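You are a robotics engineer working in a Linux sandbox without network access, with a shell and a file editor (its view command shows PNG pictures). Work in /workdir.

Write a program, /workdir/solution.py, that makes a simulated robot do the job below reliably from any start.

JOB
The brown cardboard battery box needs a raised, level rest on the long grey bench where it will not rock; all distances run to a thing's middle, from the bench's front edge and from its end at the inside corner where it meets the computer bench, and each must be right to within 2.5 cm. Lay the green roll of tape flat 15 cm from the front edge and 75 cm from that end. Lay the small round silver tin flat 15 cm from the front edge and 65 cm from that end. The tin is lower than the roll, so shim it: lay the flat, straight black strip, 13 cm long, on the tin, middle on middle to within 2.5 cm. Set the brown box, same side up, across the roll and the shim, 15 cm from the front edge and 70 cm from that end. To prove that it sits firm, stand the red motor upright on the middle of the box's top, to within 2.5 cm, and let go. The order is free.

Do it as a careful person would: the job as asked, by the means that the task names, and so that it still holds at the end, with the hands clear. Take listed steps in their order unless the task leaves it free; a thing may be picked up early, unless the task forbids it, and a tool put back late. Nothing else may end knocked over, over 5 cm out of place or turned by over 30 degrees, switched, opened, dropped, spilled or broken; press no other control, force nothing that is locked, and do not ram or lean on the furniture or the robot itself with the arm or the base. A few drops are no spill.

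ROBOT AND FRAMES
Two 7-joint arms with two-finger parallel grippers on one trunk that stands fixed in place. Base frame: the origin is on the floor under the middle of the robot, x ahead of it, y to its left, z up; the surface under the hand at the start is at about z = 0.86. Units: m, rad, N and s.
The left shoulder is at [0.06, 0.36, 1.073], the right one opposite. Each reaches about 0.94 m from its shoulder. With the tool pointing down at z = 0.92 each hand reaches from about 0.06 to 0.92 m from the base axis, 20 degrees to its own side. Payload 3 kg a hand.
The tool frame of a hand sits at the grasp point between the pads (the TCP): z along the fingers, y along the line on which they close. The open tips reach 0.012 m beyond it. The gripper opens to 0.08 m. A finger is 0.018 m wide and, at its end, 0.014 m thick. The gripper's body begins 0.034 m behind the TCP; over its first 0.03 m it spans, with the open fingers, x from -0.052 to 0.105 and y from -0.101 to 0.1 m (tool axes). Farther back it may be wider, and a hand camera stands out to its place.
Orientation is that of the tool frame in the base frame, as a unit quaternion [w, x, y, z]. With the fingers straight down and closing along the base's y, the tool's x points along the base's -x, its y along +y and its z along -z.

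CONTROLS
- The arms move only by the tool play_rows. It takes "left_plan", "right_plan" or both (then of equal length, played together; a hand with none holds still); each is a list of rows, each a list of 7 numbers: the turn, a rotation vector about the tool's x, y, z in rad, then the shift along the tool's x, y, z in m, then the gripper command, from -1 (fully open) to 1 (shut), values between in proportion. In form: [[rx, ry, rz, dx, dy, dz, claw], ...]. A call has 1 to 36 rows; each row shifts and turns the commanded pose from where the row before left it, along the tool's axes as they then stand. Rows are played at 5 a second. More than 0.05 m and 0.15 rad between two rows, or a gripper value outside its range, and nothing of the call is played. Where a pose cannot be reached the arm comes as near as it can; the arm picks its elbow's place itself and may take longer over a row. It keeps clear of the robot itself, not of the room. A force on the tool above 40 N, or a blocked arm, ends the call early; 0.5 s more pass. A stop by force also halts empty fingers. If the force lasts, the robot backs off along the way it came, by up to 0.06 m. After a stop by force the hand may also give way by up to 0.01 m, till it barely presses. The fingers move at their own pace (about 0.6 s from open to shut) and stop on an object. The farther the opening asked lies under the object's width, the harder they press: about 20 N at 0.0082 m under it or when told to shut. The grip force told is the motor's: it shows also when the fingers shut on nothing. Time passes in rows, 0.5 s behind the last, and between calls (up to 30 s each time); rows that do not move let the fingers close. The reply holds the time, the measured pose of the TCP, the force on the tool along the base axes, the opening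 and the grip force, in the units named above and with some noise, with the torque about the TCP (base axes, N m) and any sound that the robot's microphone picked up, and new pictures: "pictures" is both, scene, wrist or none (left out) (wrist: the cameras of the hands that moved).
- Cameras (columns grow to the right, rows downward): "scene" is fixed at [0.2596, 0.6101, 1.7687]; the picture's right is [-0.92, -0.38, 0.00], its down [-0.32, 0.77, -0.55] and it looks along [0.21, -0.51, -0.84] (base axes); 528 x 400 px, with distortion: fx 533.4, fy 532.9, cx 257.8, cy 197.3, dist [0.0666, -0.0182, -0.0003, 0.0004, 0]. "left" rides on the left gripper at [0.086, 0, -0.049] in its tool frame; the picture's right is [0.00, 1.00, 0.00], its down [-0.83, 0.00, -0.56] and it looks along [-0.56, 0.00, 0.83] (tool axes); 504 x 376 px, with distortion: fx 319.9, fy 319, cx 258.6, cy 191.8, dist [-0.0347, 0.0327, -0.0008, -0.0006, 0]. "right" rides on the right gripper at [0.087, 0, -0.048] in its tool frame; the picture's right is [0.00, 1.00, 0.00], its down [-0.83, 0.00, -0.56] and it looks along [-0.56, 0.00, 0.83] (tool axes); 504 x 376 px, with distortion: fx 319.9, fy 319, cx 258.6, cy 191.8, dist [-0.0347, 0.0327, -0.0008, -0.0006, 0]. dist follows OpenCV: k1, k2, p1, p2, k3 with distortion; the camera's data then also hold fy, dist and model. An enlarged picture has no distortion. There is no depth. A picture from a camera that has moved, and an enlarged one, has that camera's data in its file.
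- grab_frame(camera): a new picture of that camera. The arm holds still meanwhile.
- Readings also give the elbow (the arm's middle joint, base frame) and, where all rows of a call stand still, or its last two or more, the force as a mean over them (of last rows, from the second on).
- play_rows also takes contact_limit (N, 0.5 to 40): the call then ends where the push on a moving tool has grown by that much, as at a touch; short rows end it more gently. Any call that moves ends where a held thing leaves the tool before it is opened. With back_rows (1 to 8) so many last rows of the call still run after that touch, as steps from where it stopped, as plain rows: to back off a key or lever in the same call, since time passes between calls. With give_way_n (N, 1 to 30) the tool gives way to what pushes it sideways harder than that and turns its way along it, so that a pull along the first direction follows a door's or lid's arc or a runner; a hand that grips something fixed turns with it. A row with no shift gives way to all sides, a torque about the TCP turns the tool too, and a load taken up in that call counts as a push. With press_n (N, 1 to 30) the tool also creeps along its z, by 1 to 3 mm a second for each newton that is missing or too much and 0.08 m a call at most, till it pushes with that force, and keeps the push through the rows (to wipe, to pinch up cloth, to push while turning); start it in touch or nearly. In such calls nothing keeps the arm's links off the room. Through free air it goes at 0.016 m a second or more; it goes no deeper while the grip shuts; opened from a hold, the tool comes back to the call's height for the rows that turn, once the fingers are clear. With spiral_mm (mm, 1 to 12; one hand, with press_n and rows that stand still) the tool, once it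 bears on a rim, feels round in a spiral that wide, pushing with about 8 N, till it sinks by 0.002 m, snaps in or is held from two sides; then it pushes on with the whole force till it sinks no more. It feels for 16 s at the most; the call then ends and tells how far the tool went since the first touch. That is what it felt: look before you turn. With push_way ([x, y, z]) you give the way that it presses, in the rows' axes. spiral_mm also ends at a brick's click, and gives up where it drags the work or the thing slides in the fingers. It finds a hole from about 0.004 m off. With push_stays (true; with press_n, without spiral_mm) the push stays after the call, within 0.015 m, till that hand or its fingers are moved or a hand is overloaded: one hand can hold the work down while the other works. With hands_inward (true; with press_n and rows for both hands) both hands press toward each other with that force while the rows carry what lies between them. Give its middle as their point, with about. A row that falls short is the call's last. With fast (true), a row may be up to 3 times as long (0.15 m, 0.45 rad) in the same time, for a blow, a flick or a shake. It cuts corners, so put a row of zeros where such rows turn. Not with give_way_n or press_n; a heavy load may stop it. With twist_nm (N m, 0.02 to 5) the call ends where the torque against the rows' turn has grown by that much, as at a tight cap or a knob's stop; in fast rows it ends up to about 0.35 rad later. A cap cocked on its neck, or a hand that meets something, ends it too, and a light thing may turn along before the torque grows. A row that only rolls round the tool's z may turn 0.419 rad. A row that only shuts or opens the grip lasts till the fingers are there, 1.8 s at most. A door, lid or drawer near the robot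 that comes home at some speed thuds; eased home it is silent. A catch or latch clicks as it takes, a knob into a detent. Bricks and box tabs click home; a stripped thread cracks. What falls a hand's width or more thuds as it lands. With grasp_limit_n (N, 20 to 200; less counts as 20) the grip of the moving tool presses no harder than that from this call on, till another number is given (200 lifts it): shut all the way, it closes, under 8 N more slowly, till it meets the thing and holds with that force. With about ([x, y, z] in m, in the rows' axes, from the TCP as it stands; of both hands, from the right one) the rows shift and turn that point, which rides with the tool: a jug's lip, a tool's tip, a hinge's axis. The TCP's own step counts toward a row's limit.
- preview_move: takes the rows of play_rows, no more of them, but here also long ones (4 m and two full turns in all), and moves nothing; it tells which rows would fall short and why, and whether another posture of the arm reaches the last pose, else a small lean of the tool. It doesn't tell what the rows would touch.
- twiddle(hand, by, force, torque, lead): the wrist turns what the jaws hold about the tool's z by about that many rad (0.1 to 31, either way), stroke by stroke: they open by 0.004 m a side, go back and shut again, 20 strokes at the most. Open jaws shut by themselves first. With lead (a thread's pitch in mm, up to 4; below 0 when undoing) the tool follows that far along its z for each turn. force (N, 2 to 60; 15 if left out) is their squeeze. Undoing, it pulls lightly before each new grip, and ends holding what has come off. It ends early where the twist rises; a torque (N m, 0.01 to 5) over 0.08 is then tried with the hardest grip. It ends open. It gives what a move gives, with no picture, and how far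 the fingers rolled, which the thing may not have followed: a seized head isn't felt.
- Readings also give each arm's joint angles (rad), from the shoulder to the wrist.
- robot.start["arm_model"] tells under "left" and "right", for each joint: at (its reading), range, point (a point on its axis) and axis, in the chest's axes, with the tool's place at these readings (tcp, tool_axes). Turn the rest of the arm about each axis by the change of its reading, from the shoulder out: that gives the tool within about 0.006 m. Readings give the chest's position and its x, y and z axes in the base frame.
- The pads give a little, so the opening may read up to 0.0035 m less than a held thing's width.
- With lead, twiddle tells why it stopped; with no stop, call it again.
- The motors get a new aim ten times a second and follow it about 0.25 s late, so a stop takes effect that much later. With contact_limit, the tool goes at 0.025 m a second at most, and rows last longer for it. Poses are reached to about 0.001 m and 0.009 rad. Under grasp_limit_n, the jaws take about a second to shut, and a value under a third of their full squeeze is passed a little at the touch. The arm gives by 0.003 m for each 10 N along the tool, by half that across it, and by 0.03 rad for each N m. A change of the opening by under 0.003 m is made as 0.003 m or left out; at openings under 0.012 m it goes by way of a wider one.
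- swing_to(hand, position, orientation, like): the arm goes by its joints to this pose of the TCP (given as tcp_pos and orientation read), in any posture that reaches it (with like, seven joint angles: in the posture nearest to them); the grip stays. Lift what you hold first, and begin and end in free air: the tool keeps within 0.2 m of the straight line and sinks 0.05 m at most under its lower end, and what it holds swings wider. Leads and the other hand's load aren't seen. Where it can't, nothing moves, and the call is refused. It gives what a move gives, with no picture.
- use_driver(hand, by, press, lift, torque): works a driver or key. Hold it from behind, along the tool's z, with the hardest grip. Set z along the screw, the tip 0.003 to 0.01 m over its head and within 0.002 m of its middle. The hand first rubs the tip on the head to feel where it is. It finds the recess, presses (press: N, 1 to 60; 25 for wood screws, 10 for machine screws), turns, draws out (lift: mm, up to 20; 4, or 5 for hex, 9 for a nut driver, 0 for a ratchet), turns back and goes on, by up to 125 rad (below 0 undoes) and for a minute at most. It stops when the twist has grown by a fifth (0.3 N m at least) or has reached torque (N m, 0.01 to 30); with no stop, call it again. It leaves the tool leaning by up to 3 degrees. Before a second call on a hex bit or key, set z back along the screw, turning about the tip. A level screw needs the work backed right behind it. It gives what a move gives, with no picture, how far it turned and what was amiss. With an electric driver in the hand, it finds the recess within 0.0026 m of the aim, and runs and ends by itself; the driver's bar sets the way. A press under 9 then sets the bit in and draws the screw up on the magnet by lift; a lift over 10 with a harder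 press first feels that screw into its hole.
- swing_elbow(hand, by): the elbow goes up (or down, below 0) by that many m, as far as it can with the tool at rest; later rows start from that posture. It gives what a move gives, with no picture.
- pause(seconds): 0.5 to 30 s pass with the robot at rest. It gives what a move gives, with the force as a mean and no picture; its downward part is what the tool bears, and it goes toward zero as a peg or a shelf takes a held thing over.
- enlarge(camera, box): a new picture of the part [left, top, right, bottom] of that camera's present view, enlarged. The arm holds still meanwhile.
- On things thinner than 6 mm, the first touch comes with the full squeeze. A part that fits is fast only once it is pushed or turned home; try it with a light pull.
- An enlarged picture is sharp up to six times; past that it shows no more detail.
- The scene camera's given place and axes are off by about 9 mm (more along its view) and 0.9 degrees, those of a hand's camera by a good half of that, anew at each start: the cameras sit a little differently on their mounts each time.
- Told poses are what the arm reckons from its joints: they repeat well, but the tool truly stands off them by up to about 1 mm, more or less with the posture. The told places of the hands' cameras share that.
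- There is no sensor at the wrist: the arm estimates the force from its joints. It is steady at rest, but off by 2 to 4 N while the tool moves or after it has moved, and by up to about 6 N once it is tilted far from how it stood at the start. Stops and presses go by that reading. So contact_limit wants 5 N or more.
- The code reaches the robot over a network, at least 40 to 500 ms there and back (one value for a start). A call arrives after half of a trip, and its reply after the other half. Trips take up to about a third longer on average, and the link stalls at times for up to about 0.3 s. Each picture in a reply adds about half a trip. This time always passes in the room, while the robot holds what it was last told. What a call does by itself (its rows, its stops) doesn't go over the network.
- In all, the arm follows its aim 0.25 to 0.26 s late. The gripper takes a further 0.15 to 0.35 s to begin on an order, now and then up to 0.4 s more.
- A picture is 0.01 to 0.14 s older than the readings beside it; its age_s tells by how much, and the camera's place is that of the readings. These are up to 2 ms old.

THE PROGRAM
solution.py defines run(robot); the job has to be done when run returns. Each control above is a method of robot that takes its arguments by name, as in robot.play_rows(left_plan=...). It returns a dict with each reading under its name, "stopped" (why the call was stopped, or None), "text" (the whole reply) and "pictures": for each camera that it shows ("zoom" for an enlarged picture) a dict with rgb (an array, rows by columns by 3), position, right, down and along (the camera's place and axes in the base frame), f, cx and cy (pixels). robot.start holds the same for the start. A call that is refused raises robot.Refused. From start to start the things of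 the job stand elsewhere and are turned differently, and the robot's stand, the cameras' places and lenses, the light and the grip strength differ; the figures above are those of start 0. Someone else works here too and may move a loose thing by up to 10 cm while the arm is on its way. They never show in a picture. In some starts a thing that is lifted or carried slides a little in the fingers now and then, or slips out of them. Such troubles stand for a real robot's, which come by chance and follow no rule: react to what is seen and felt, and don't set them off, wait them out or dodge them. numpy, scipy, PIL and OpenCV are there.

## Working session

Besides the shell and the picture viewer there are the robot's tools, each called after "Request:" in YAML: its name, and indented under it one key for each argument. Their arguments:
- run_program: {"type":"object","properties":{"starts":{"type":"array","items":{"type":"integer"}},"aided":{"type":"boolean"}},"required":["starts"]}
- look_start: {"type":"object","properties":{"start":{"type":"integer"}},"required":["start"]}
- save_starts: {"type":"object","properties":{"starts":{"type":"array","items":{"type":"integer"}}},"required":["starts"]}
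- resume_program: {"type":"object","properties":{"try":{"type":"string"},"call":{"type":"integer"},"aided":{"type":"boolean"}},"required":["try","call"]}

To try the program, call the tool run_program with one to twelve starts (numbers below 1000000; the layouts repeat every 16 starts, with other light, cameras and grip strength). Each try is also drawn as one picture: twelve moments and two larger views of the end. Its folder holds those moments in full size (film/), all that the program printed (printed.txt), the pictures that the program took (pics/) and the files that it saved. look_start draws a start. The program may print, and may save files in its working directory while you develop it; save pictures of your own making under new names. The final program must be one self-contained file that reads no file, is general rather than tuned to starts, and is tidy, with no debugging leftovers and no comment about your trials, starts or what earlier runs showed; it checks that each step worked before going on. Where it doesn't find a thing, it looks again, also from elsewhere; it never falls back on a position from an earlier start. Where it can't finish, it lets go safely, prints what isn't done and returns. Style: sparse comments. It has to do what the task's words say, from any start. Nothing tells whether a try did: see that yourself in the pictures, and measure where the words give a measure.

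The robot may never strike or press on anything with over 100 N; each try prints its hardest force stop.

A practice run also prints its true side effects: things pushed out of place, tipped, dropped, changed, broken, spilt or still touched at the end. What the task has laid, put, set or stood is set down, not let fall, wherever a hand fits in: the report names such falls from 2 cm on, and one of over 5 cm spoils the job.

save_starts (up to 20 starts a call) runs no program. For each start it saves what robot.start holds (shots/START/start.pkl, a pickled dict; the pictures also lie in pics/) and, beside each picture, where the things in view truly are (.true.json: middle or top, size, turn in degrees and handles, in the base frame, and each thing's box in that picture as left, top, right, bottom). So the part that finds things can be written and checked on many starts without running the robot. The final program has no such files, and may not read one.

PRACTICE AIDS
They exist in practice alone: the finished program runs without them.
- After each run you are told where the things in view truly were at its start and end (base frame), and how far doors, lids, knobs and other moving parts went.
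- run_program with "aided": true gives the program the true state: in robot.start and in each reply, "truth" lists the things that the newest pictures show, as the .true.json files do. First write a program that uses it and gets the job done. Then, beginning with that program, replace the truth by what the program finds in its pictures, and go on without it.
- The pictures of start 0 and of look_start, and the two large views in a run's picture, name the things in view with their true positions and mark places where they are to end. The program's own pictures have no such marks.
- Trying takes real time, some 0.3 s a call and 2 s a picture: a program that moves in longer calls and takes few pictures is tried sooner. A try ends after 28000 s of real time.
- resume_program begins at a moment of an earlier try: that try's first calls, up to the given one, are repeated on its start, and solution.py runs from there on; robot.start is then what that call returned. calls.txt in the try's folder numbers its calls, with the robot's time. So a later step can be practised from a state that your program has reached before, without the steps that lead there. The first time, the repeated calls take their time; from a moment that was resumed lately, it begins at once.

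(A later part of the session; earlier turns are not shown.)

```bash
cd /workdir && ls && cat mk.sh && cat dev/tail.py && wc -l dev/main.py && sed -n 1,400p dev/main.py
```

```text
__pycache__
calls.py
dev
mk.sh
ov.py
ov_left.png
ov_right.png
ov_scene.png
pics
runs
shots
solution.py
start0
t.py
t2.py
t3.py
t4.py
t5.py
t6.py
t7.py
t8.py
t9.py
trace.py
v.png
#!/bin/sh
cd /workdir && cat dev/main.py dev/tail.py > solution.py && sed -i "s/^DROPS = \[\]/DROPS = [$1]/" solution.py && python -m py_compile solution.py && python -m pyflakes dev/main.py 2>/dev/null; wc -l dev/main.py; grep -n "^DROPS" solution.py


import pickle as _pickle, time as _time, traceback as _tb, builtins as _b
_run = run
DROPS = []


class _Log:
    def __init__(s, robot):
        s.r, s.start, s.Refused, s.log, s.n = robot, robot.start, robot.Refused, [('start', {}, robot.start)], 0
        s.t = 0

    def __getattr__(s, name):
        def call(**kw):
            r = getattr(s.r, name)(**kw)
            s.n += 1
            s.log.append((name, kw, r))
            s.t = r.get('time_s', s.t)
            if r.get('stopped') and not ('contact_limit' in kw and 'as much as was asked' in r['stopped']):
                h = 'left' if 'left_plan' in kw else 'right'
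                print('STOP', s.n, h, r['stopped'][:45], r[h + '_tcp_pos'], r[h + '_force'], r[h + '_grip_width'])
            return r
        return call


def run(robot):
    g = _Log(robot)
    old = Job.plan
    said = set()

    def plan(self, thing, goal, arms):
        p = old(self, thing, goal, arms)
        if p and len(arms) == 1:
            a, b = p.take.pose(thing, p.arm), p.leave.pose(goal, p.arm)
            notes.append('#%d %s %s y%.0f>%.0f l%d s%d c%.1f' % (g.n, thing.name, p.arm.side[0], a[3], b[3], p.take.lean, p.take.shift * 1000, p.cost))
        return p
    notes = []
    old_route = Job.route

    def route(self, arm, end, load=None):
        p = old_route(self, arm, end, load)
        if load:
            notes.append('h%.0f' % ((np.array(p)[:, 2].max() - arm.pose[2] + load.foot[2] - .86) * 100))
        return p
    old_move = Arm.move
    rng = np.random.default_rng(int(abs(robot.start['left_tcp_pos'][0] * 1e4 + robot.start['right_tcp_pos'][1] * 1e7)))
    drops = [(n, rng.uniform(a, b)) for n, a, b in DROPS]
    pending = []

    def route2(self, arm, end, load=None):
        p = route(self, arm, end, load)
        for d in drops:
            if load and d[0] == load.name:
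                drops.remove(d)
                pending.append(d)
                break
        return p

    def move(self, path, *a, **k):
        if not pending:
            return old_move(self, path, *a, **k)
        n, f = pending.pop()
        old_move(self, path[:max(1, int(f * len(path)))], *a, **k)
        notes.append('DROP%.2f#%d' % (f, g.n))
        self.jaws(min(self.width + 0.012, 0.08))
        self.play(np.zeros((2, 6)))
        if self.width < 0.07 and self.pose[2] < 0.94 or n != 'strip':
            self.play([[0, 0, 0, 0, 0, -0.025]] * 2)
        self.jaws(0)
        raise Setback('dropped on purpose')
    Arm.move = move
    Job.route = route2
    Job.plan = plan
    try:
        _run(g)
    except Exception:
        _tb.print_exc()
    finally:
        Job.plan, Job.route, Arm.move = old, old_route, old_move
        print(' '.join(notes), 't=%.0f' % g.t)
        _pickle.dump(g.log, open('log.pkl', 'wb'))
1188 dev/main.py
"""Build a level rest from a tape roll and a shimmed tin, set the battery box on it
and stand the motor on the box. Lengths are in m, angles in degrees."""
import copy
import itertools
from collections import Counter
from dataclasses import dataclass, replace

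import cv2
import numpy as np
from scipy import ndimage
from scipy.optimize import least_squares, minimize
from scipy.spatial import cKDTree
from scipy.spatial.transform import Rotation

BENCH_Z = 0.86
SIZE = {'tape': (0.062, 0.062, 0.019), 'tin': (0.051, 0.051, 0.014),
        'strip': (0.130, 0.030, 0.005), 'box': (0.150, 0.075, 0.060),
        'motor': (0.047, 0.047, 0.039)}
ROUND = ('tape', 'tin', 'motor')
MOTOR_BELL = (0.006, 0.028)
STRIP_EDGE = np.array([0.065 + 0.009j, 0.048 + 0.0148j, 0.036 + 0.007j, -0.065 + 0.0085j])
UP = np.array([0.0, 0.0, 1.0])
DOWN = np.diag([-1.0, 1.0, -1.0])

ORDER = ('tin', 'strip', 'tape', 'box', 'motor')
SEARCH_ORDER = ('box', 'tape', 'tin', 'strip', 'motor')
PLACES = {'tape': (0.15, 0.75), 'tin': (0.15, 0.65), 'box': (0.15, 0.70)}
RESTS_ON = {'tape': ('tin',), 'tin': ('tape',), 'strip': ('tin', 'tape'), 'box': (), 'motor': ('box',)}
TOLERANCE = 0.012
SURE = {'tape': 0.8, 'tin': 0.38, 'strip': 0.6, 'box': 0.92, 'motor': 0.74}

GRIP_HEIGHT = {'tape': 0.016, 'tin': 0.015, 'strip': 0.0125, 'box': 0.04, 'motor': 0.022}
OPENING = {'tape': 0.08, 'tin': 0.08, 'strip': 0.048, 'box': 0.08, 'motor': 0.08}
WIDTH = {'tape': (0.056, 0.066), 'tin': (0.046, 0.055), 'strip': (0.01, 0.034), 'box': (0.069, 0.0785),
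         'motor': (0.04, 0.052)}
LEANS = {'tape': (0, 15, 30, -12), 'tin': (0, 15, 30, -12), 'strip': (0,), 'box': (0,),
         'motor': (0, 15, 30, -12)}
SHIFTS = {'strip': (0, -0.023, 0.023, -0.048)}
FINGER_ROOM = 0.02
LIFT = 0.035
BOWS = (0, -0.1, 0.1, -0.2, 0.2)
TOUCH = 6
STEPS = 40
SETBACKS = 7

SHOULDER = (0.06, 0.36, 1.073)
REACH = (0.22, 0.69)
ELBOW_HEIGHT = 1.34
REST = (0.38, 0.42, 1.29, 0, 0, 0)
SURVEY = ((0.46, 0.30, 1.31, 0, 15, 0), (0.32, 0.14, 1.29, 0, 12, 0), (0.31, 0.18, 1.22, 0, -22, 0),
          (0.40, 0.19, 1.29, 50, 20, 0), (0.45, 0.40, 1.30, -60, 20, 0))
CORNER_LOOKS = ((0.14, -0.52, -90), (0.02, -0.58, -75))


def turn(yaw, pitch=0.0, roll=0.0):
    return Rotation.from_euler('ZYX', [yaw, pitch, roll], degrees=True).as_matrix()


def wrap(angle, around=0.0, period=360.0):
    return (angle - around + period / 2) % period - period / 2 + around


def gap(a, b):
    return float(np.hypot(a[0] - b[0], a[1] - b[1]))


def disc(radius):
    size = 2 * int(radius) + 1
    return cv2.getStructuringElement(cv2.MORPH_ELLIPSE, (size, size))


def cylinder(radius, heights):
    a = np.linspace(0, 2 * np.pi, 32, endpoint=False)
    return np.vstack([np.c_[radius * np.cos(a), radius * np.sin(a), 0 * a + z] for z in heights])


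def cuboid(xs, ys, zs):
    return np.array(list(itertools.product(xs, ys, zs)))


@dataclass
class Thing:
    name: str
    foot: np.ndarray
    yaw: float = 0.0
    pitch: float = 0.0
    roll: float = 0.0
    score: float = 1.0

    @property
    def axes(self):
        return turn(self.yaw, self.pitch, self.roll)

    @property
    def middle(self):
        return self.foot + self.axes[:, 2] * SIZE[self.name][2] / 2

    @property
    def top(self):
        return self.hull()[:, 2].max()

    @property
    def tilt(self):
        return np.degrees(np.arccos(min(self.axes[2, 2], 1.0)))

    def face(self, yaw):
        """Describe a thing whose ends are alike by the heading nearer to yaw."""
        if abs(wrap(self.yaw - yaw)) > 90:
            self.yaw, self.pitch, self.roll = self.yaw + 180, -self.pitch, -self.roll

    def under(self, points, margin):
        x, y, _ = ((points - self.foot) @ self.axes).T
        length, width, _ = SIZE[self.name]
        if self.name in ROUND:
            return np.hypot(x, y) < width / 2 + margin
        return np.maximum(abs(x) - length / 2, abs(y) - width / 2) < margin

    def hull(self, margin=0.0):
        length, width, height = SIZE[self.name]
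        if self.name in ROUND:
            local = cylinder(width / 2 + margin, (0, height))
        else:
            x, y = length / 2 + margin, width / 2 + margin
            local = cuboid((-x, x), (-y, y), (0, height))
        return self.foot + local @ self.axes.T

    def points(self):
        length, width, height = SIZE[self.name]
        local = cuboid(*(np.linspace(-s / 2, s / 2, int(s / 0.008) + 2) for s in (length, width)),
                       (0, height / 2, height))
        if self.name in ROUND:
            local = np.vstack([cylinder(width / k, (0, height / 2, height)) for k in (2, 4)])
        return self.foot + local @ self.axes.T


# ---------------------------------------------------------------- cameras

class View:
    """A hand camera's picture, with the tool's pose and opening at that moment."""

    def __init__(self, picture, tcp, tool, opening):
        self.raw = picture['rgb']
        self.tcp, self.tool, self.opening = tcp, tool, opening
        self.told_at = np.array(picture['position'], float)
        axes = np.array([picture[k] for k in ('right', 'down', 'along')], float).T
        self.told_axes = Rotation.from_matrix(axes).as_matrix()
        self.matrix = np.array([[picture['f'], 0, picture['cx']],
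                                [0, picture.get('fy', picture['f']), picture['cy']], [0, 0, 1]])
        self.dist = np.array(picture.get('dist', np.zeros(5)), float)
        self.mount(np.zeros(6))

    def mount(self, error):
        self.at = self.told_at + self.told_axes @ error[:3]
        self.axes = self.told_axes @ Rotation.from_rotvec(error[3:]).as_matrix()

    def develop(self, error, gains):
        self.mount(error)
        self.rgb = cv2.GaussianBlur(self.raw.astype(np.float32), (0, 0), 0.8) * gains
        self.clear = np.ones(self.raw.shape[:2], bool)
        for side in (-1, 1):
            y = side * (self.opening / 2 + np.array([-0.002, 0.017, 0.005, 0.032]))
            x = (-0.012, 0.012)
            finger = np.vstack([cuboid(x, y[:2], (0.014, -0.01)), cuboid(x, y[2:], (-0.034,))])
            self.clear &= ~self.silhouette(self.tcp + finger @ self.tool.T)
        return self

    def without(self, points):
        """The same view with whatever these points span masked out."""
        view = copy.copy(self)
        view.clear = self.clear & ~self.silhouette(points)
        return view

    def project(self, points):
        q = (points - self.at) @ self.axes
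        depth = np.maximum(q[..., 2], 1e-3)
        x, y = np.clip(q[..., 0] / depth, -3, 3), np.clip(q[..., 1] / depth, -3, 3)
        k1, k2, p1, p2, k3 = self.dist
        r = np.minimum(x * x + y * y, 1.5)
        u = x * k + 2 * p1 * x * y + p2 * (r + 2 * x * x)
        v = y * k + 2 * p2 * x * y + p1 * (r + 2 * y * y)
        return np.stack([u, v], -1) * self.matrix.diagonal()[:2] + self.matrix[:2, 2]

    def sights(self, pixels):
        flat = np.asarray(pixels, float).reshape(-1, 1, 2)
        xy = cv2.undistortPoints(flat, self.matrix, self.dist).reshape(-1, 2)
        return np.c_[xy, np.ones(len(xy))]

    def ground(self, pixels, z):
        rays = self.sights(pixels) @ self.axes.T
        return self.at + rays * ((z - self.at[2]) / np.minimum(rays[:, 2], -0.05))[:, None]

    def silhouette(self, points):
        mask = np.zeros(self.raw.shape[:2], np.uint8)
        corners = cv2.convexHull(np.round(self.project(points) * 8).astype(np.int32))
        return cv2.fillConvexPoly(mask, corners, 1, shift=3) > 0

    def sample(self, points):
        """Colours at a 2-D array of points, and which of them are in plain view."""
        uv = self.project(points).astype(np.float32)
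        seen = cv2.remap(self.clear.astype(np.float32), uv, None, cv2.INTER_LINEAR) > 0.99
        return cv2.remap(self.rgb, uv, None, cv2.INTER_LINEAR, None, cv2.BORDER_REPLICATE), seen

    def shows(self, points):
        return self.sample(points[None])[1].mean()


def pad_corners(grey):
    """Pixels at which the seam between each white finger and its black pad meets the tip."""
    grey = cv2.GaussianBlur(grey.astype(np.float32), (0, 0), 1.0)
    across, down = cv2.Sobel(grey, cv2.CV_32F, 1, 0), -cv2.Sobel(grey, cv2.CV_32F, 0, 1)
    height, width = grey.shape
    run, slant, slide = np.arange(6.0, 30.0), 0.58, np.arange(-4, 4.01, 0.25)

    def read(image, v, u):
        return ndimage.map_coordinates(image, np.broadcast_arrays(v, u), order=1)

    def crest(profiles):
        weight = np.maximum(profiles - profiles.max(1, keepdims=True) / 2, 0) + 1e-9
        return weight @ slide / weight.sum(1)

    corners = []
    for side in (-1, 1):
        u, v = np.meshgrid(width / 2 + side * np.arange(125, 225), np.arange(height - 135, height - 28))
        u, v = u.reshape(-1, 1), v.reshape(-1, 1)
        seam = read(side * across, v + run, u + side * slant * run)
        tip = read(down, v, u - side * run[:18])
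        best = np.argmax(np.maximum(np.percentile(seam, 25, axis=1), 0) *
                         np.sqrt(np.maximum(np.percentile(tip, 25, axis=1), 0)))
        u, v, t = u[best, 0], v[best, 0], run[:, None]
        us = u + side * slant * run + crest(read(side * across, v + t, u + side * slant * t + slide))
        v_tip = v + np.median(crest(read(down, v + slide, u - side * t[:18])))
        corners.append((np.polyval(np.polyfit(v + run, us, 1), v_tip), v_tip))
    return np.array(corners)


def match_features(views):
    """Pairs of sight lines that show the same spot: (first view, second view, sight, sight)."""
    sift, found, pairs = cv2.SIFT_create(900, contrastThreshold=0.015), [], []
    for view in views:
        grey = (255 * (view.raw.mean(2) / 255) ** 0.6).astype(np.uint8)
        mask = cv2.erode(view.clear.astype(np.uint8), disc(14))
        spots, looks = sift.detectAndCompute(grey, mask)
        if len(spots) > 8:
            sights = view.sights(np.array([s.pt for s in spots]) - 0.25)
            found.append((sights, np.sqrt(looks / looks.sum(1, keepdims=True))))
        else:
            found.append(None)
    for i, j in itertools.combinations(range(len(views)), 2):
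        if found[i] and found[j]:
            cost = np.sqrt(np.maximum(2 - 2 * found[i][1] @ found[j][1].T, 0))
            best, lowest = cost.argmin(1), np.sort(cost, axis=1)[:, :2]
            sure = (cost.argmin(0)[best] == np.arange(len(best))) & (lowest[:, 0] < 0.8 * lowest[:, 1])
            pairs += [(i, j, *found[i][0][k], *found[j][0][best[k]]) for k in np.flatnonzero(sure)]
    pairs = np.array(pairs).reshape(-1, 8)
    return pairs[:, 0].astype(int), pairs[:, 1].astype(int), pairs[:, 2:5], pairs[:, 5:]


def calibrate(views):
    """How a hand camera sits off its told mount, and its white balance."""
    median = np.median(np.vstack([v.raw[::4, ::4].reshape(-1, 3) for v in views]), axis=0)
    gains = (median.mean() / median).astype(np.float32)
    for view in views:
        view.develop(np.zeros(6), gains)
    first, second, sight1, sight2 = match_features(views)
    corners = pad_corners(np.mean([v.raw.mean(2) for v in views], axis=0))
    spread = np.r_[[0.005] * 3, [0.006] * 3, [0.0004] * 3 * len(views)]

    def pad_miss():
        shown = [v.project(v.tcp + cuboid([0.007], np.array([-1, 1]) * (v.opening / 2 + 0.0105), [0.0103])
                           @ v.tool.T) for v in views]
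        return (np.mean(shown, axis=0) - corners).ravel()

    def sight_miss(x):
        for view in views:
            view.mount(x[:6])
        axes = np.array([v.axes for v in views])
        at = np.array([v.at for v in views]) + x[6:].reshape(-1, 3)
        a = np.einsum('nij,nj->ni', axes[first], sight1)
        b = np.einsum('nij,nj->ni', axes[second], sight2)
        base = at[second] - at[first]
        scale = np.sqrt((np.cross(a, base) ** 2 + np.cross(b, base) ** 2).sum(1)) + 1e-9
        return views[0].matrix[0, 0] * (np.cross(a, b) * base).sum(1) / scale

    x = np.zeros(len(spread))
    for gate, noise in ((12, 4), (3, 1), (1.2, 0.5)):
        keep = abs(sight_miss(x)) < gate
        x = least_squares(lambda p: np.r_[sight_miss(p)[keep] / noise, pad_miss() / 0.7, p / spread],
                          x, loss='soft_l1', x_scale=spread).x
    for view in views:
        view.develop(x[:6], gains)
    return x[:6], gains


# ---------------------------------------------------------------- the bench

@dataclass
class Bench:
    """The inside corner, the direction from the front edge to the wall, and the depth."""
    corner: np.ndarray
    yaw: float
    depth: float

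    def place(self, from_front, from_end, height=0.0):
        local = np.stack(np.broadcast_arrays(from_front, from_end, height), -1)
        return self.corner + local @ turn(self.yaw).T

    def measure(self, points):
        return (points - self.corner) @ turn(self.yaw)


def edge_strength(view, points):
    """Step in log colour from row to row of a grid of points; NaN where unseen."""
    rgb, seen = view.sample(points)
    level = cv2.blur(np.log(rgb + 4), (5, 1))
    step = np.full(rgb.shape, np.nan)
    step[2:-2] = level[4:] - level[:-4]
    step[~ndimage.binary_erosion(seen, np.ones((5, 5)))] = np.nan
    return step


def row_quantile(values, share, least):
    count = np.isfinite(values).sum(1)
    picked = np.sort(values, axis=1)[np.arange(len(values)), (share * count).astype(int) % values.shape[1]]
    return np.where(count >= least, picked, np.nan)


def agreed(profiles):
    """Edges in the bench's plane show at the same place in every view."""
    return np.nan_to_num(row_quantile(np.array(profiles).T, 0.3, 2))


def peak(places, profile):
    top = int(np.argmax(profile))
    near = slice(max(top - 4, 0), top + 5)
    weight = np.maximum(profile[near] - profile[top] / 2, 0) + 1e-9
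    return float(weight @ places[near] / weight.sum()), float(profile[top])


def find_front(views):
    """The bench's front edge and wall; the corner is as yet any point on that edge."""
    xs, ys = np.arange(0.1, 1.0, 0.002), np.arange(-0.6, 0.6, 0.008)

    def profile(yaw):
        grid = Bench(BENCH_Z * UP, yaw, 0).place(xs[:, None], ys)
        return agreed([row_quantile(abs(edge_strength(v, grid)).max(2), 0.4, 25) for v in views])

    yaw = 0.0
    for step in (2.0, 0.4, 0.1):
        yaws = yaw + step * np.arange(-4, 5)
        yaw = yaws[np.argmax([profile(a)[xs < 0.5].max() for a in yaws])]
    edges = profile(yaw)
    front, strength = peak(xs, edges * (xs < 0.5))
    wall, wall_strength = peak(xs, edges * (xs > front + 0.3))
    if min(strength, wall_strength) < 0.06:
        return None
    return Bench(BENCH_Z * UP + front * turn(yaw)[:, 0], yaw, wall - front)


def find_end(views, bench):
    """The bench with its corner where the seam runs on into the computer bench's edge."""
    ys = np.arange(-1.25, -0.45, 0.002)
    inner = bench.place(np.arange(0.01, 0.22, 0.003), ys[:, None])
    outer = bench.place(np.arange(-0.16, -0.01, 0.003), ys[:, None])
    seam = agreed([row_quantile(abs(edge_strength(v, inner).mean(2)), 0.3, 25) for v in views])
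    edge = agreed([ndimage.maximum_filter1d(
        row_quantile(abs(edge_strength(v, outer)).max(2), 0.3, 15), 13) for v in views])
    end, strength = peak(ys, seam * np.minimum(edge / 0.3, 1))
    return replace(bench, corner=bench.place(0, end)) if strength > 0.05 else None


# ---------------------------------------------------------------- the things

def colour_mask(view, name):
    r, g, b = cv2.split(view.rgb)
    if name == 'tape':
        mask = g - np.maximum(r, b) > 0.14 * (g + 12)
    elif name == 'motor':
        mask = r - np.maximum(g, b) > 0.38 * (r + 12)
    else:
        mask = (g - b > 0.15 * (g + 12)) & (r > 1.06 * g) & (g > 0.56 * r)
        for roll, _ in blobs(view, 'tape'):  # the roll's core is cardboard too
            mask &= ~roll
    return (mask & view.clear).astype(np.uint8)


def blobs(view, name):
    """Patches of a thing's colour: (filled convex hull, free pixels of its rim), largest first."""
    mask = cv2.morphologyEx(colour_mask(view, name), cv2.MORPH_OPEN, disc(1))
    mask = cv2.morphologyEx(mask, cv2.MORPH_CLOSE, disc(2))
    if name == 'motor':
        mask = cv2.morphologyEx(mask, cv2.MORPH_OPEN, disc(4))
    contours = cv2.findContours(mask, cv2.RETR_EXTERNAL, cv2.CHAIN_APPROX_NONE)[0]
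    inside = ndimage.binary_erosion(view.clear, iterations=3)
    for contour in sorted(contours, key=cv2.contourArea, reverse=True)[:6]:
        hull = cv2.fillConvexPoly(np.zeros_like(mask), cv2.convexHull(contour), 1)
        u, v = contour[:, 0].T
        free = inside[v, u] & (cv2.erode(hull, disc(3))[v, u] == 0)
        if hull.sum() > 250 and free.sum() > 30:
            yield (hull > 0) & view.clear, contour[free, 0][::1 + free.sum() // 200].astype(float)
```

```bash
cd /workdir && sed -n 400,800p dev/main.py
```

```text
            yield (hull > 0) & view.clear, contour[free, 0][::1 + free.sum() // 200].astype(float)


def coloured_shape(thing):
    if thing.name == 'motor':
        return thing.foot + cylinder(SIZE['motor'][0] / 2, MOTOR_BELL) @ thing.axes.T
    return thing.hull()


def rim_miss(view, rim, thing):
    """Signed distances, in pixels, of a rim from the outline that the thing would have."""
    shown = (coloured_shape(thing) - view.at) @ view.axes
    shown = shown[:, :2] / np.maximum(shown[:, 2:], 0.005)
    corners = shown[cv2.convexHull(shown.astype(np.float32), returnPoints=False).ravel()]
    sides = np.roll(corners, -1, 0) - corners
    normals = sides[:, ::-1] * (1, -1) / (np.hypot(*sides.T)[:, None] + 1e-12)
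    return view.matrix[0, 0] * (rim @ normals.T - (corners * normals).sum(1)).max(1) + 0.5


def fit_outline(view, blob, start, spread):
    """Move a thing until its outline lies on a blob's rim; spread is the leeway in x, y, z and turns."""
    patch, rim, spread = blob[0], view.sights(blob[1])[:, :2], np.array(spread, float)

    def moved(x):
        d = x * spread
        return Thing(start.name, start.foot + d[:3], start.yaw + d[3], start.pitch + d[4], start.roll + d[5])

    def misses(x):
        return np.r_[rim_miss(view, rim, moved(x)), 3 * x]

    x = least_squares(misses, np.zeros(6), loss='soft_l1', f_scale=3, max_nfev=40).x
    thing = moved(least_squares(misses, x, loss='cauchy', max_nfev=30).x)
    drawn = view.silhouette(coloured_shape(thing)) & view.clear
    thing.score = (drawn & patch).sum() / max((drawn | patch).sum(), 1)
    return thing


def patch_middle(view, patch, z):
    return view.ground(np.argwhere(patch).mean(0)[::-1], z)[0]


def find_coloured(view, name, z):
    """Candidates for the tape or the motor, standing at height z."""
    for blob in blobs(view, name):
        rise = SIZE[name][2] / 2
        start = Thing(name, patch_middle(view, blob[0], z + rise) - rise * UP)
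        if 0.25 < blob[0].sum() / max(view.silhouette(coloured_shape(start)).sum(), 1) < 2:
            yield fit_outline(view, blob, start, (0.1, 0.1, 0, 0, 0, 0))


def find_box(view):
    """Candidates for the box, at whatever height its apparent size tells."""
    for blob in itertools.islice(blobs(view, 'box'), 2):
        area = blob[0].sum()
        if area < 1500:
            continue
        reach = view.matrix[0, 0] * np.sqrt(0.013 / area)
        ray = view.sights(np.argwhere(blob[0]).mean(0)[::-1])[0] @ view.axes.T
        foot = view.at + ray * reach - 0.045 * UP
        foot[2] = max(foot[2], BENCH_Z)
        level = max((fit_outline(view, blob, Thing('box', foot, yaw), (0.2, 0.2, 0.2, 90, 0, 0))
                     for yaw in (0, 45, 90, 135)), key=lambda t: t.score)
        tilted = fit_outline(view, blob, level, (0.05, 0.05, 0.05, 20, 15, 15))
        yield tilted if tilted.score > level.score + 0.02 else level


class TopView:
    """A picture as seen from straight above on the plane at z; places are complex numbers."""

    def __init__(self, view, z, step):
        height, width = view.clear.shape
        rim = view.ground([(0, 0), (width, 0), (0, height), (width, height)], z)[:, :2]
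        reach = view.at[2] - z + 0.12
        low = np.maximum(rim.min(0), view.at[:2] - reach)
        high = np.minimum(rim.max(0), view.at[:2] + reach)
        x, y = np.meshgrid(*(np.arange(a, b, step) for a, b in zip(low, high)), indexing='ij')
        rgb, seen = view.sample(np.stack([x, y, 0 * x + z], -1))
        self.step, self.places = step, x + 1j * y
        self.seen = ndimage.binary_erosion(seen, iterations=2)
        self.level = cv2.GaussianBlur(np.log(rgb.mean(2) + 4), (0, 0), 0.8)
        self.tinted = np.ptp(rgb, axis=2) > 0.25 * (rgb.max(2) + 12)
        along_x, along_y = np.gradient(self.level, step * 1000)
        self.slope = (along_x + 1j * along_y) * self.seen

    def read(self, field, places, order=1):
        at = (places - self.places[0, 0]) / self.step
        return ndimage.map_coordinates(field, [at.real, at.imag], order=order)

    def match(self, field, spots, weights):
        """How well a field agrees with a pattern of weighted spots laid around each place."""
        half = int(abs(spots).max() / self.step) + 2
        kernel = np.zeros((2 * half + 1,) * 2, complex)
        at = np.round(spots / self.step) + half * (1 + 1j)
        np.add.at(kernel, (at.real.astype(int), at.imag.astype(int)), weights / len(spots))
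        return sum(cv2.filter2D(part(field).astype(np.float32), -1, part(kernel).astype(np.float32),
                                borderType=cv2.BORDER_CONSTANT) for part in (np.real, np.imag))


def summits(vote, least, most=12):
    tops = np.argwhere((vote == ndimage.maximum_filter(vote, 11)) & (vote > least))
    return sorted(map(tuple, tops), key=lambda at: -vote[at])[:most]


def find_tin(view, z):
    """Candidates for the tin: a smooth disc, as grey as the bench, that is edged all round."""
    radius, height = SIZE['tin'][0] / 2, SIZE['tin'][2]
    top = TopView(view, z + height, 0.001)
    spokes = np.exp(2j * np.pi * np.arange(96) / 96)
    edge = top.slope ** 2 / (abs(top.slope) ** 2 + 0.012 ** 2)
    ring = np.outer(radius + np.array([-3, -2, -1.5, -1, 0]) / 1000, spokes).ravel()
    vote = top.match(edge, ring, (ring / abs(ring)) ** 2)
    for at in summits(vote, 0.15, 40):
        polar = top.places[at] + np.outer(spokes, np.arange(40) / 1000)
        shown = top.read(top.seen, polar, 0)
        whole = shown[:, 21:28].all(1)
        if whole.mean() < 0.4 or not shown[:, :20].any() or not shown[:, 34:].any():
            continue
        if top.read(top.tinted, polar[:, :26], 0)[shown[:, :26]].mean() > 0.1:
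            continue
        slant, level = top.read(top.slope, polar) / spokes[:, None], top.read(top.level, polar)
        rim = np.percentile((abs(slant.real) - abs(slant.imag))[whole, 21:28].max(1), 20)
        rough = np.median(abs(slant[:, :20][shown[:, :20]]))
        face, around = (np.median(level[:, r][shown[:, r]]) for r in (slice(20), slice(34, 40)))
        if rim > 0 and -0.45 < face - around < 0.25:
            foot = np.array([top.places[at].real, top.places[at].imag, z])
            yield Thing('tin', foot, score=vote[at] * rim / (rim + rough + 0.002))


def find_strip(view, z):
    """Candidates for the strip: a dark shape with its outline. The yaw points to its wide head."""
    corners = np.r_[STRIP_EDGE, STRIP_EDGE[::-1].conj()]
    sides = np.roll(corners, -1) - corners
    counts = np.ceil(abs(sides) / 0.002).astype(int)
    spots = np.concatenate([a + side * (np.arange(n) + 0.5) / n for a, side, n in zip(corners, sides, counts)])
    normals = np.repeat(-1j * sides / abs(sides), counts)
    head, tail = spots.real > STRIP_EDGE[2].real - 0.01, normals.real < -0.9
    top = TopView(view, z + SIZE['strip'][2], 0.002)
    edge = top.slope / (abs(top.slope) + 0.025)
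    ways = np.exp(2j * np.pi * np.arange(72) / 72)
    votes = np.array([top.match(edge, spots * way, normals * way) for way in ways])

    def agreement(x):
        way = np.exp(1j * x[2] / 60)
        places = complex(*x[:2]) / 1000 + spots * way
        return (top.read(edge, places) / (normals * way)).real, top.read(top.seen, places, 0)

    for at in summits(votes.max(0), 0.3, 5):
        place = top.places[at] * 1000
        x = np.array([place.real, place.imag, np.angle(ways[votes[(..., *at)].argmax()]) * 60])
        x = minimize(lambda p: -agreement(p)[0].mean(), x, method='Nelder-Mead',
                     options={'initial_simplex': x + 2 * np.eye(4, 3), 'xatol': 0.1}).x
        fit, seen = agreement(x)
        score = min(fit[part].sum() / max(seen[part].sum(), 0.6 * part.sum()) for part in (head, ~head))
        score *= min(1, 0.6 + 0.6 * np.where(seen, fit, 0.3)[tail].mean())
        nearby = complex(*x[:2]) / 1000 + (spots + 0.012 * normals) * np.exp(1j * x[2] / 60)
        score *= 1 - (abs(top.read(edge, nearby)) ** 2).mean()
        yield Thing('strip', np.r_[x[:2] / 1000, z], np.degrees(x[2] / 60), score=score)


# ---------------------------------------------------------------- room for the hand

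class Room:
    """What stands on the bench: cells that no camera saw through and several saw something in."""
    CELL = 0.01

    def __init__(self, bench, views, things):
        self.bench = bench
        self.wall = bench.place(bench.depth - 0.02, *np.mgrid[0:1.5:0.02, 0:0.5:0.02]).reshape(-1, 3)
        spans = ((0, bench.depth - 0.02), (0, 1.5), (0.012, 0.33))
        self.solid = bench.place(*np.meshgrid(*(np.arange(*s, self.CELL) for s in spans))).reshape(-1, 3)
        for thing in things:
            if thing.foot[2] > BENCH_Z + 0.05:
                offset = self.solid - thing.foot
                self.solid = self.solid[(np.hypot(*offset[:, :2].T) > 0.15) | (offset[:, 2] < 0)]
        for view in views:
            self.carve(view)
        hits = 0
        for view in views:
            other = self.sort_pixels(view)[1]
            for thing in things:
                other &= ~view.silhouette(thing.hull(0.015))
            hits += self.cells_from(view, other) < 0.6
        self.solid = self.solid[hits >= np.where(self.solid[:, 2] > BENCH_Z + 0.18, 5, 3)]

    def sort_pixels(self, view):
        """Masks of the pixels that show bare bench or wall, and of those that show something else."""
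        v, u = np.indices(view.clear.shape)
        spots = self.bench.measure(view.ground(np.stack([u, v], -1), BENCH_Z))
        from_front = spots[:, 0].reshape(u.shape)
        top = view.clear & (from_front > 0.01) & (from_front < self.bench.depth - 0.02)
        wall = view.clear & (from_front > self.bench.depth + 0.01)
        level = np.log(view.rgb.mean(2) + 4)
        grey = np.ptp(view.rgb, axis=2) < 0.16 * (view.rgb.max(2) + 12)
        if (top & grey).mean() < 0.1:
            return np.zeros((2, *u.shape), bool)
        u, v = u / u.max(), v / v.max()
        terms = np.stack([u ** 0, u, v, u * u, u * v, v * v], -1)
        first = np.percentile(level[top & grey], 65)
        off = level - first
        for limit in (0.3, 0.25, 0.2):
            plain = top & grey & (abs(off) < limit)
            fit = np.linalg.lstsq(terms[plain][::20], level[plain][::20], rcond=None)[0]
            off = level - np.clip(terms @ fit, first - 0.3, first + 0.3)
        thin = cv2.morphologyEx(level, cv2.MORPH_BLACKHAT, disc(3)) > 0.15
        bare = grey & ~thin & ((top & (off > -0.4) & (off < 0.25)) | (wall & (off > -0.15)))
        return bare, cv2.morphologyEx(((top | wall) & ~bare).astype(np.uint8), cv2.MORPH_OPEN, disc(1)) > 0

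    def cells_from(self, view, mask):
        """By how many cell widths each cell misses the masked pixels; NaN if it is out of view."""
        reach = cv2.distanceTransform((~mask).astype(np.uint8), cv2.DIST_L2, 3)
        reach = ndimage.map_coordinates(reach, view.project(self.solid).T[::-1], order=0, cval=np.nan)
        depth = (self.solid - view.at) @ view.axes[:, 2]
        return np.where(depth > 0.03, reach * depth / view.matrix[0, 0] / self.CELL, np.nan)

    def carve(self, view):
        self.solid = self.solid[~(self.cells_from(view, ~self.sort_pixels(view)[0]) > 0.6)]


def tool_axes(pose):
    """A pose is x, y, z, yaw, pitch, roll; with no turn the fingers point down and close along y."""
    return turn(*pose[3:]) @ DOWN


def backed(pose, distance, sideways=0.0):
    return np.r_[pose[:3] + tool_axes(pose) @ (sideways, 0, -distance), pose[3:]]


def hand_parts(opening):
    """Blocks that run back along the tool: x from, x to, half width, front face's z, rounding."""
    return np.array([(-0.009, 0.009, opening / 2 + 0.018, 0.012, 0), (-0.022, 0.022, 0.104, -0.034, 0),
                     (-0.052, 0.105, 0.02, -0.034, 0), (0, 0, 0, -0.105, 0.046)])


def body_corners(pose):
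    corners = [cuboid((a - r, b + r), (-half - r, half + r), (z, -0.3 if r else z))
               for a, b, half, z, r in hand_parts(0)[1:]]
    return pose[:3] + np.vstack(corners) @ tool_axes(pose).T


def offsets(points, pose, parts):
    """How far each point lies beside each part, and how far ahead of it."""
    x, y, z = ((points - pose[:3]) @ tool_axes(pose)).T
    low, high, half, face, rounding = parts.T[:, :, None]
    beside = np.hypot(np.maximum(np.maximum(low - x, x - high), 0), np.maximum(abs(y) - half, 0))
    return np.maximum(beside - rounding, 0), z - face


def clearances(points, pose, parts):
    beside, ahead = offsets(points, pose, parts)
    return np.hypot(beside, np.maximum(ahead, 0)).min(0)


def near(points, place, radius):
    return points[np.hypot(*(points[:, :2] - place[:2]).T) < radius]


@dataclass(frozen=True)
class Hold:
    """The hand on a thing: spun about its upright axis, leaning, and shifted along it."""
    spin: float
    lean: float = 0.0
    shift: float = 0.0

    def pose(self, thing, arm):
        frame = thing.axes @ turn(self.spin)
        tool = frame @ turn(0, self.lean)
        height = GRIP_HEIGHT[thing.name] - 0.006 + 0.009 * abs(np.sin(np.radians(self.lean)))
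        tcp = thing.foot + frame @ (self.shift, 0, height) + 0.006 * tool[:, 2]
        yaw, pitch, roll = Rotation.from_matrix(tool).as_euler('ZYX', degrees=True)
        return np.r_[tcp, wrap(yaw, arm.easy_yaw(tcp)), pitch, roll]


# ---------------------------------------------------------------- the arms

class Setback(Exception):
    """A step did not work; the job goes on from what can be seen."""


class Lost(Exception):
    """Something that the job needs is nowhere to be seen."""


class Arm:
    def __init__(self, robot, side):
        self.robot, self.side = robot, side
        self.sign = 1 if side == 'left' else -1
        self.shoulder = np.array(SHOULDER) * (1, self.sign, 1)
        self.rest = self.mirrored(REST)
        self.claw, self.camera = -1.0, None
        self.read(robot.start)

    def mirrored(self, pose):
        return np.array(pose, float) * (1, self.sign, 1, self.sign, 1, 1)

    def read(self, reply):
        tcp = np.array(reply[self.side + '_tcp_pos'], float)
        tool = Rotation.from_quat(np.roll(reply[self.side + '_orientation'], -1)).as_matrix()
        yaw, pitch, roll = Rotation.from_matrix(tool @ DOWN).as_euler('ZYX', degrees=True)
        self.pose = np.r_[tcp, wrap(yaw, self.easy_yaw(tcp)), pitch, roll]
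        self.width = reply[self.side + '_grip_width']
        self.elbow = reply[self.side + '_elbow']

    def easy_yaw(self, tcp):
        """The yaw at which the last joint is in the middle of its range."""
        x, y, _ = tcp - self.shoulder
        return np.degrees(np.arctan2(y, x)) - 45 * self.sign

    def stretch(self, pose):
        """From the wrist's middle to the shoulder."""
        axis = tool_axes(pose)[:, 2]
        line = self.shoulder - pose[:3] + 0.207 * axis
        across = line - (line @ axis) * axis
        return line - 0.088 * across / np.linalg.norm(across)

    def reaches(self, pose):
        """Turned far inward, the hand would swing the elbow out and down over the bench."""
        return (REACH[0] < np.linalg.norm(self.stretch(pose)) < REACH[1]
                and -60 < self.sign * (pose[3] - self.easy_yaw(pose[:3])) < 150)

    def within_reach(self, pose):
        line = self.stretch(pose)
        return np.r_[pose[:3] + line * max(1 - REACH[1] / np.linalg.norm(line), 0), pose[3:]]

    def play(self, rows, **limits):
        plan = [[*map(float, row), self.claw] for row in rows]
        reply = self.robot.play_rows(**{self.side + '_plan': plan}, **limits)
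        self.read(reply)
        return reply['stopped']

    def follow(self, path, pace, **limits):
        """Go through poses at about pace m a row; returns why the arm was stopped, if it was."""
        path = np.vstack([self.pose, path])
        steps = np.diff(path, axis=0)
        effort = np.maximum(np.linalg.norm(steps[:, :3], axis=1) / pace, abs(steps[:, 3:]).sum(1) / 7)
        effort = np.r_[0, np.cumsum(effort + 1e-9)]
        marks = np.linspace(0, effort[-1], int(np.ceil(effort[-1])) + 1)
        poses = np.array([np.interp(marks, effort, column) for column in path.T]).T
        rows = [np.r_[Rotation.from_matrix(tool_axes(a).T @ tool_axes(b)).as_rotvec(),
                      (b - a)[:3] @ tool_axes(a)] for a, b in zip(poses, poses[1:])]
        for first in range(0, len(rows), 36):
            stopped = self.play(rows[first:first + 36], **limits)
            if stopped:
                return stopped
        return None

    def move(self, path, pace=0.04, **limits):
        stopped = self.follow(path, pace, **limits)
        miss = self.pose - np.atleast_2d(path)[-1]
        if stopped or np.linalg.norm(miss[:3]) > 0.01 or abs(miss[3:]).max() > 4:
            raise Setback(f'the {self.side} hand did not get there: {stopped or "it fell short"}')

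    def jaws(self, opening):
        claw = float(np.clip(1 - opening / 0.04, -1, 1))
        if claw != self.claw:
            self.claw = claw
            self.play(np.zeros((3, 6)))

    def raise_elbow(self):
        if self.elbow[2] < ELBOW_HEIGHT:
            self.read(self.robot.swing_elbow(hand=self.side, by=0.15))

    def view(self, reply):
        view = View(reply['pictures'][self.side], self.pose[:3], tool_axes(self.pose), self.width)
        return view.develop(*self.camera) if self.camera else view

    def look(self):
        return self.view(self.robot.grab_frame(camera=self.side))


# ---------------------------------------------------------------- the job

@dataclass
class Plan:
    arm: Arm
    take: Hold
    leave: Hold
    cost: float


def apart(a, b):
    """The gap between two things as seen from above."""
    return cKDTree(a.points()[:, :2]).query(b.points()[:, :2])[0].min()


def covers(upper, lower):
    return (upper.foot[2] > lower.foot[2] + 0.004 and upper.top > lower.top
            and lower.under(upper.points(), -0.003).any())


class Job:
    def __init__(self, robot):
        self.robot = robot
        self.arms = [Arm(robot, 'left'), Arm(robot, 'right')]
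        self.bench = self.room = None
        self.things, self.unsure = {}, set(ORDER)
        self.mishaps, self.glare, self.setbacks = [], [], Counter()

    # -- getting to know the place

    def survey(self):
        views = []
```

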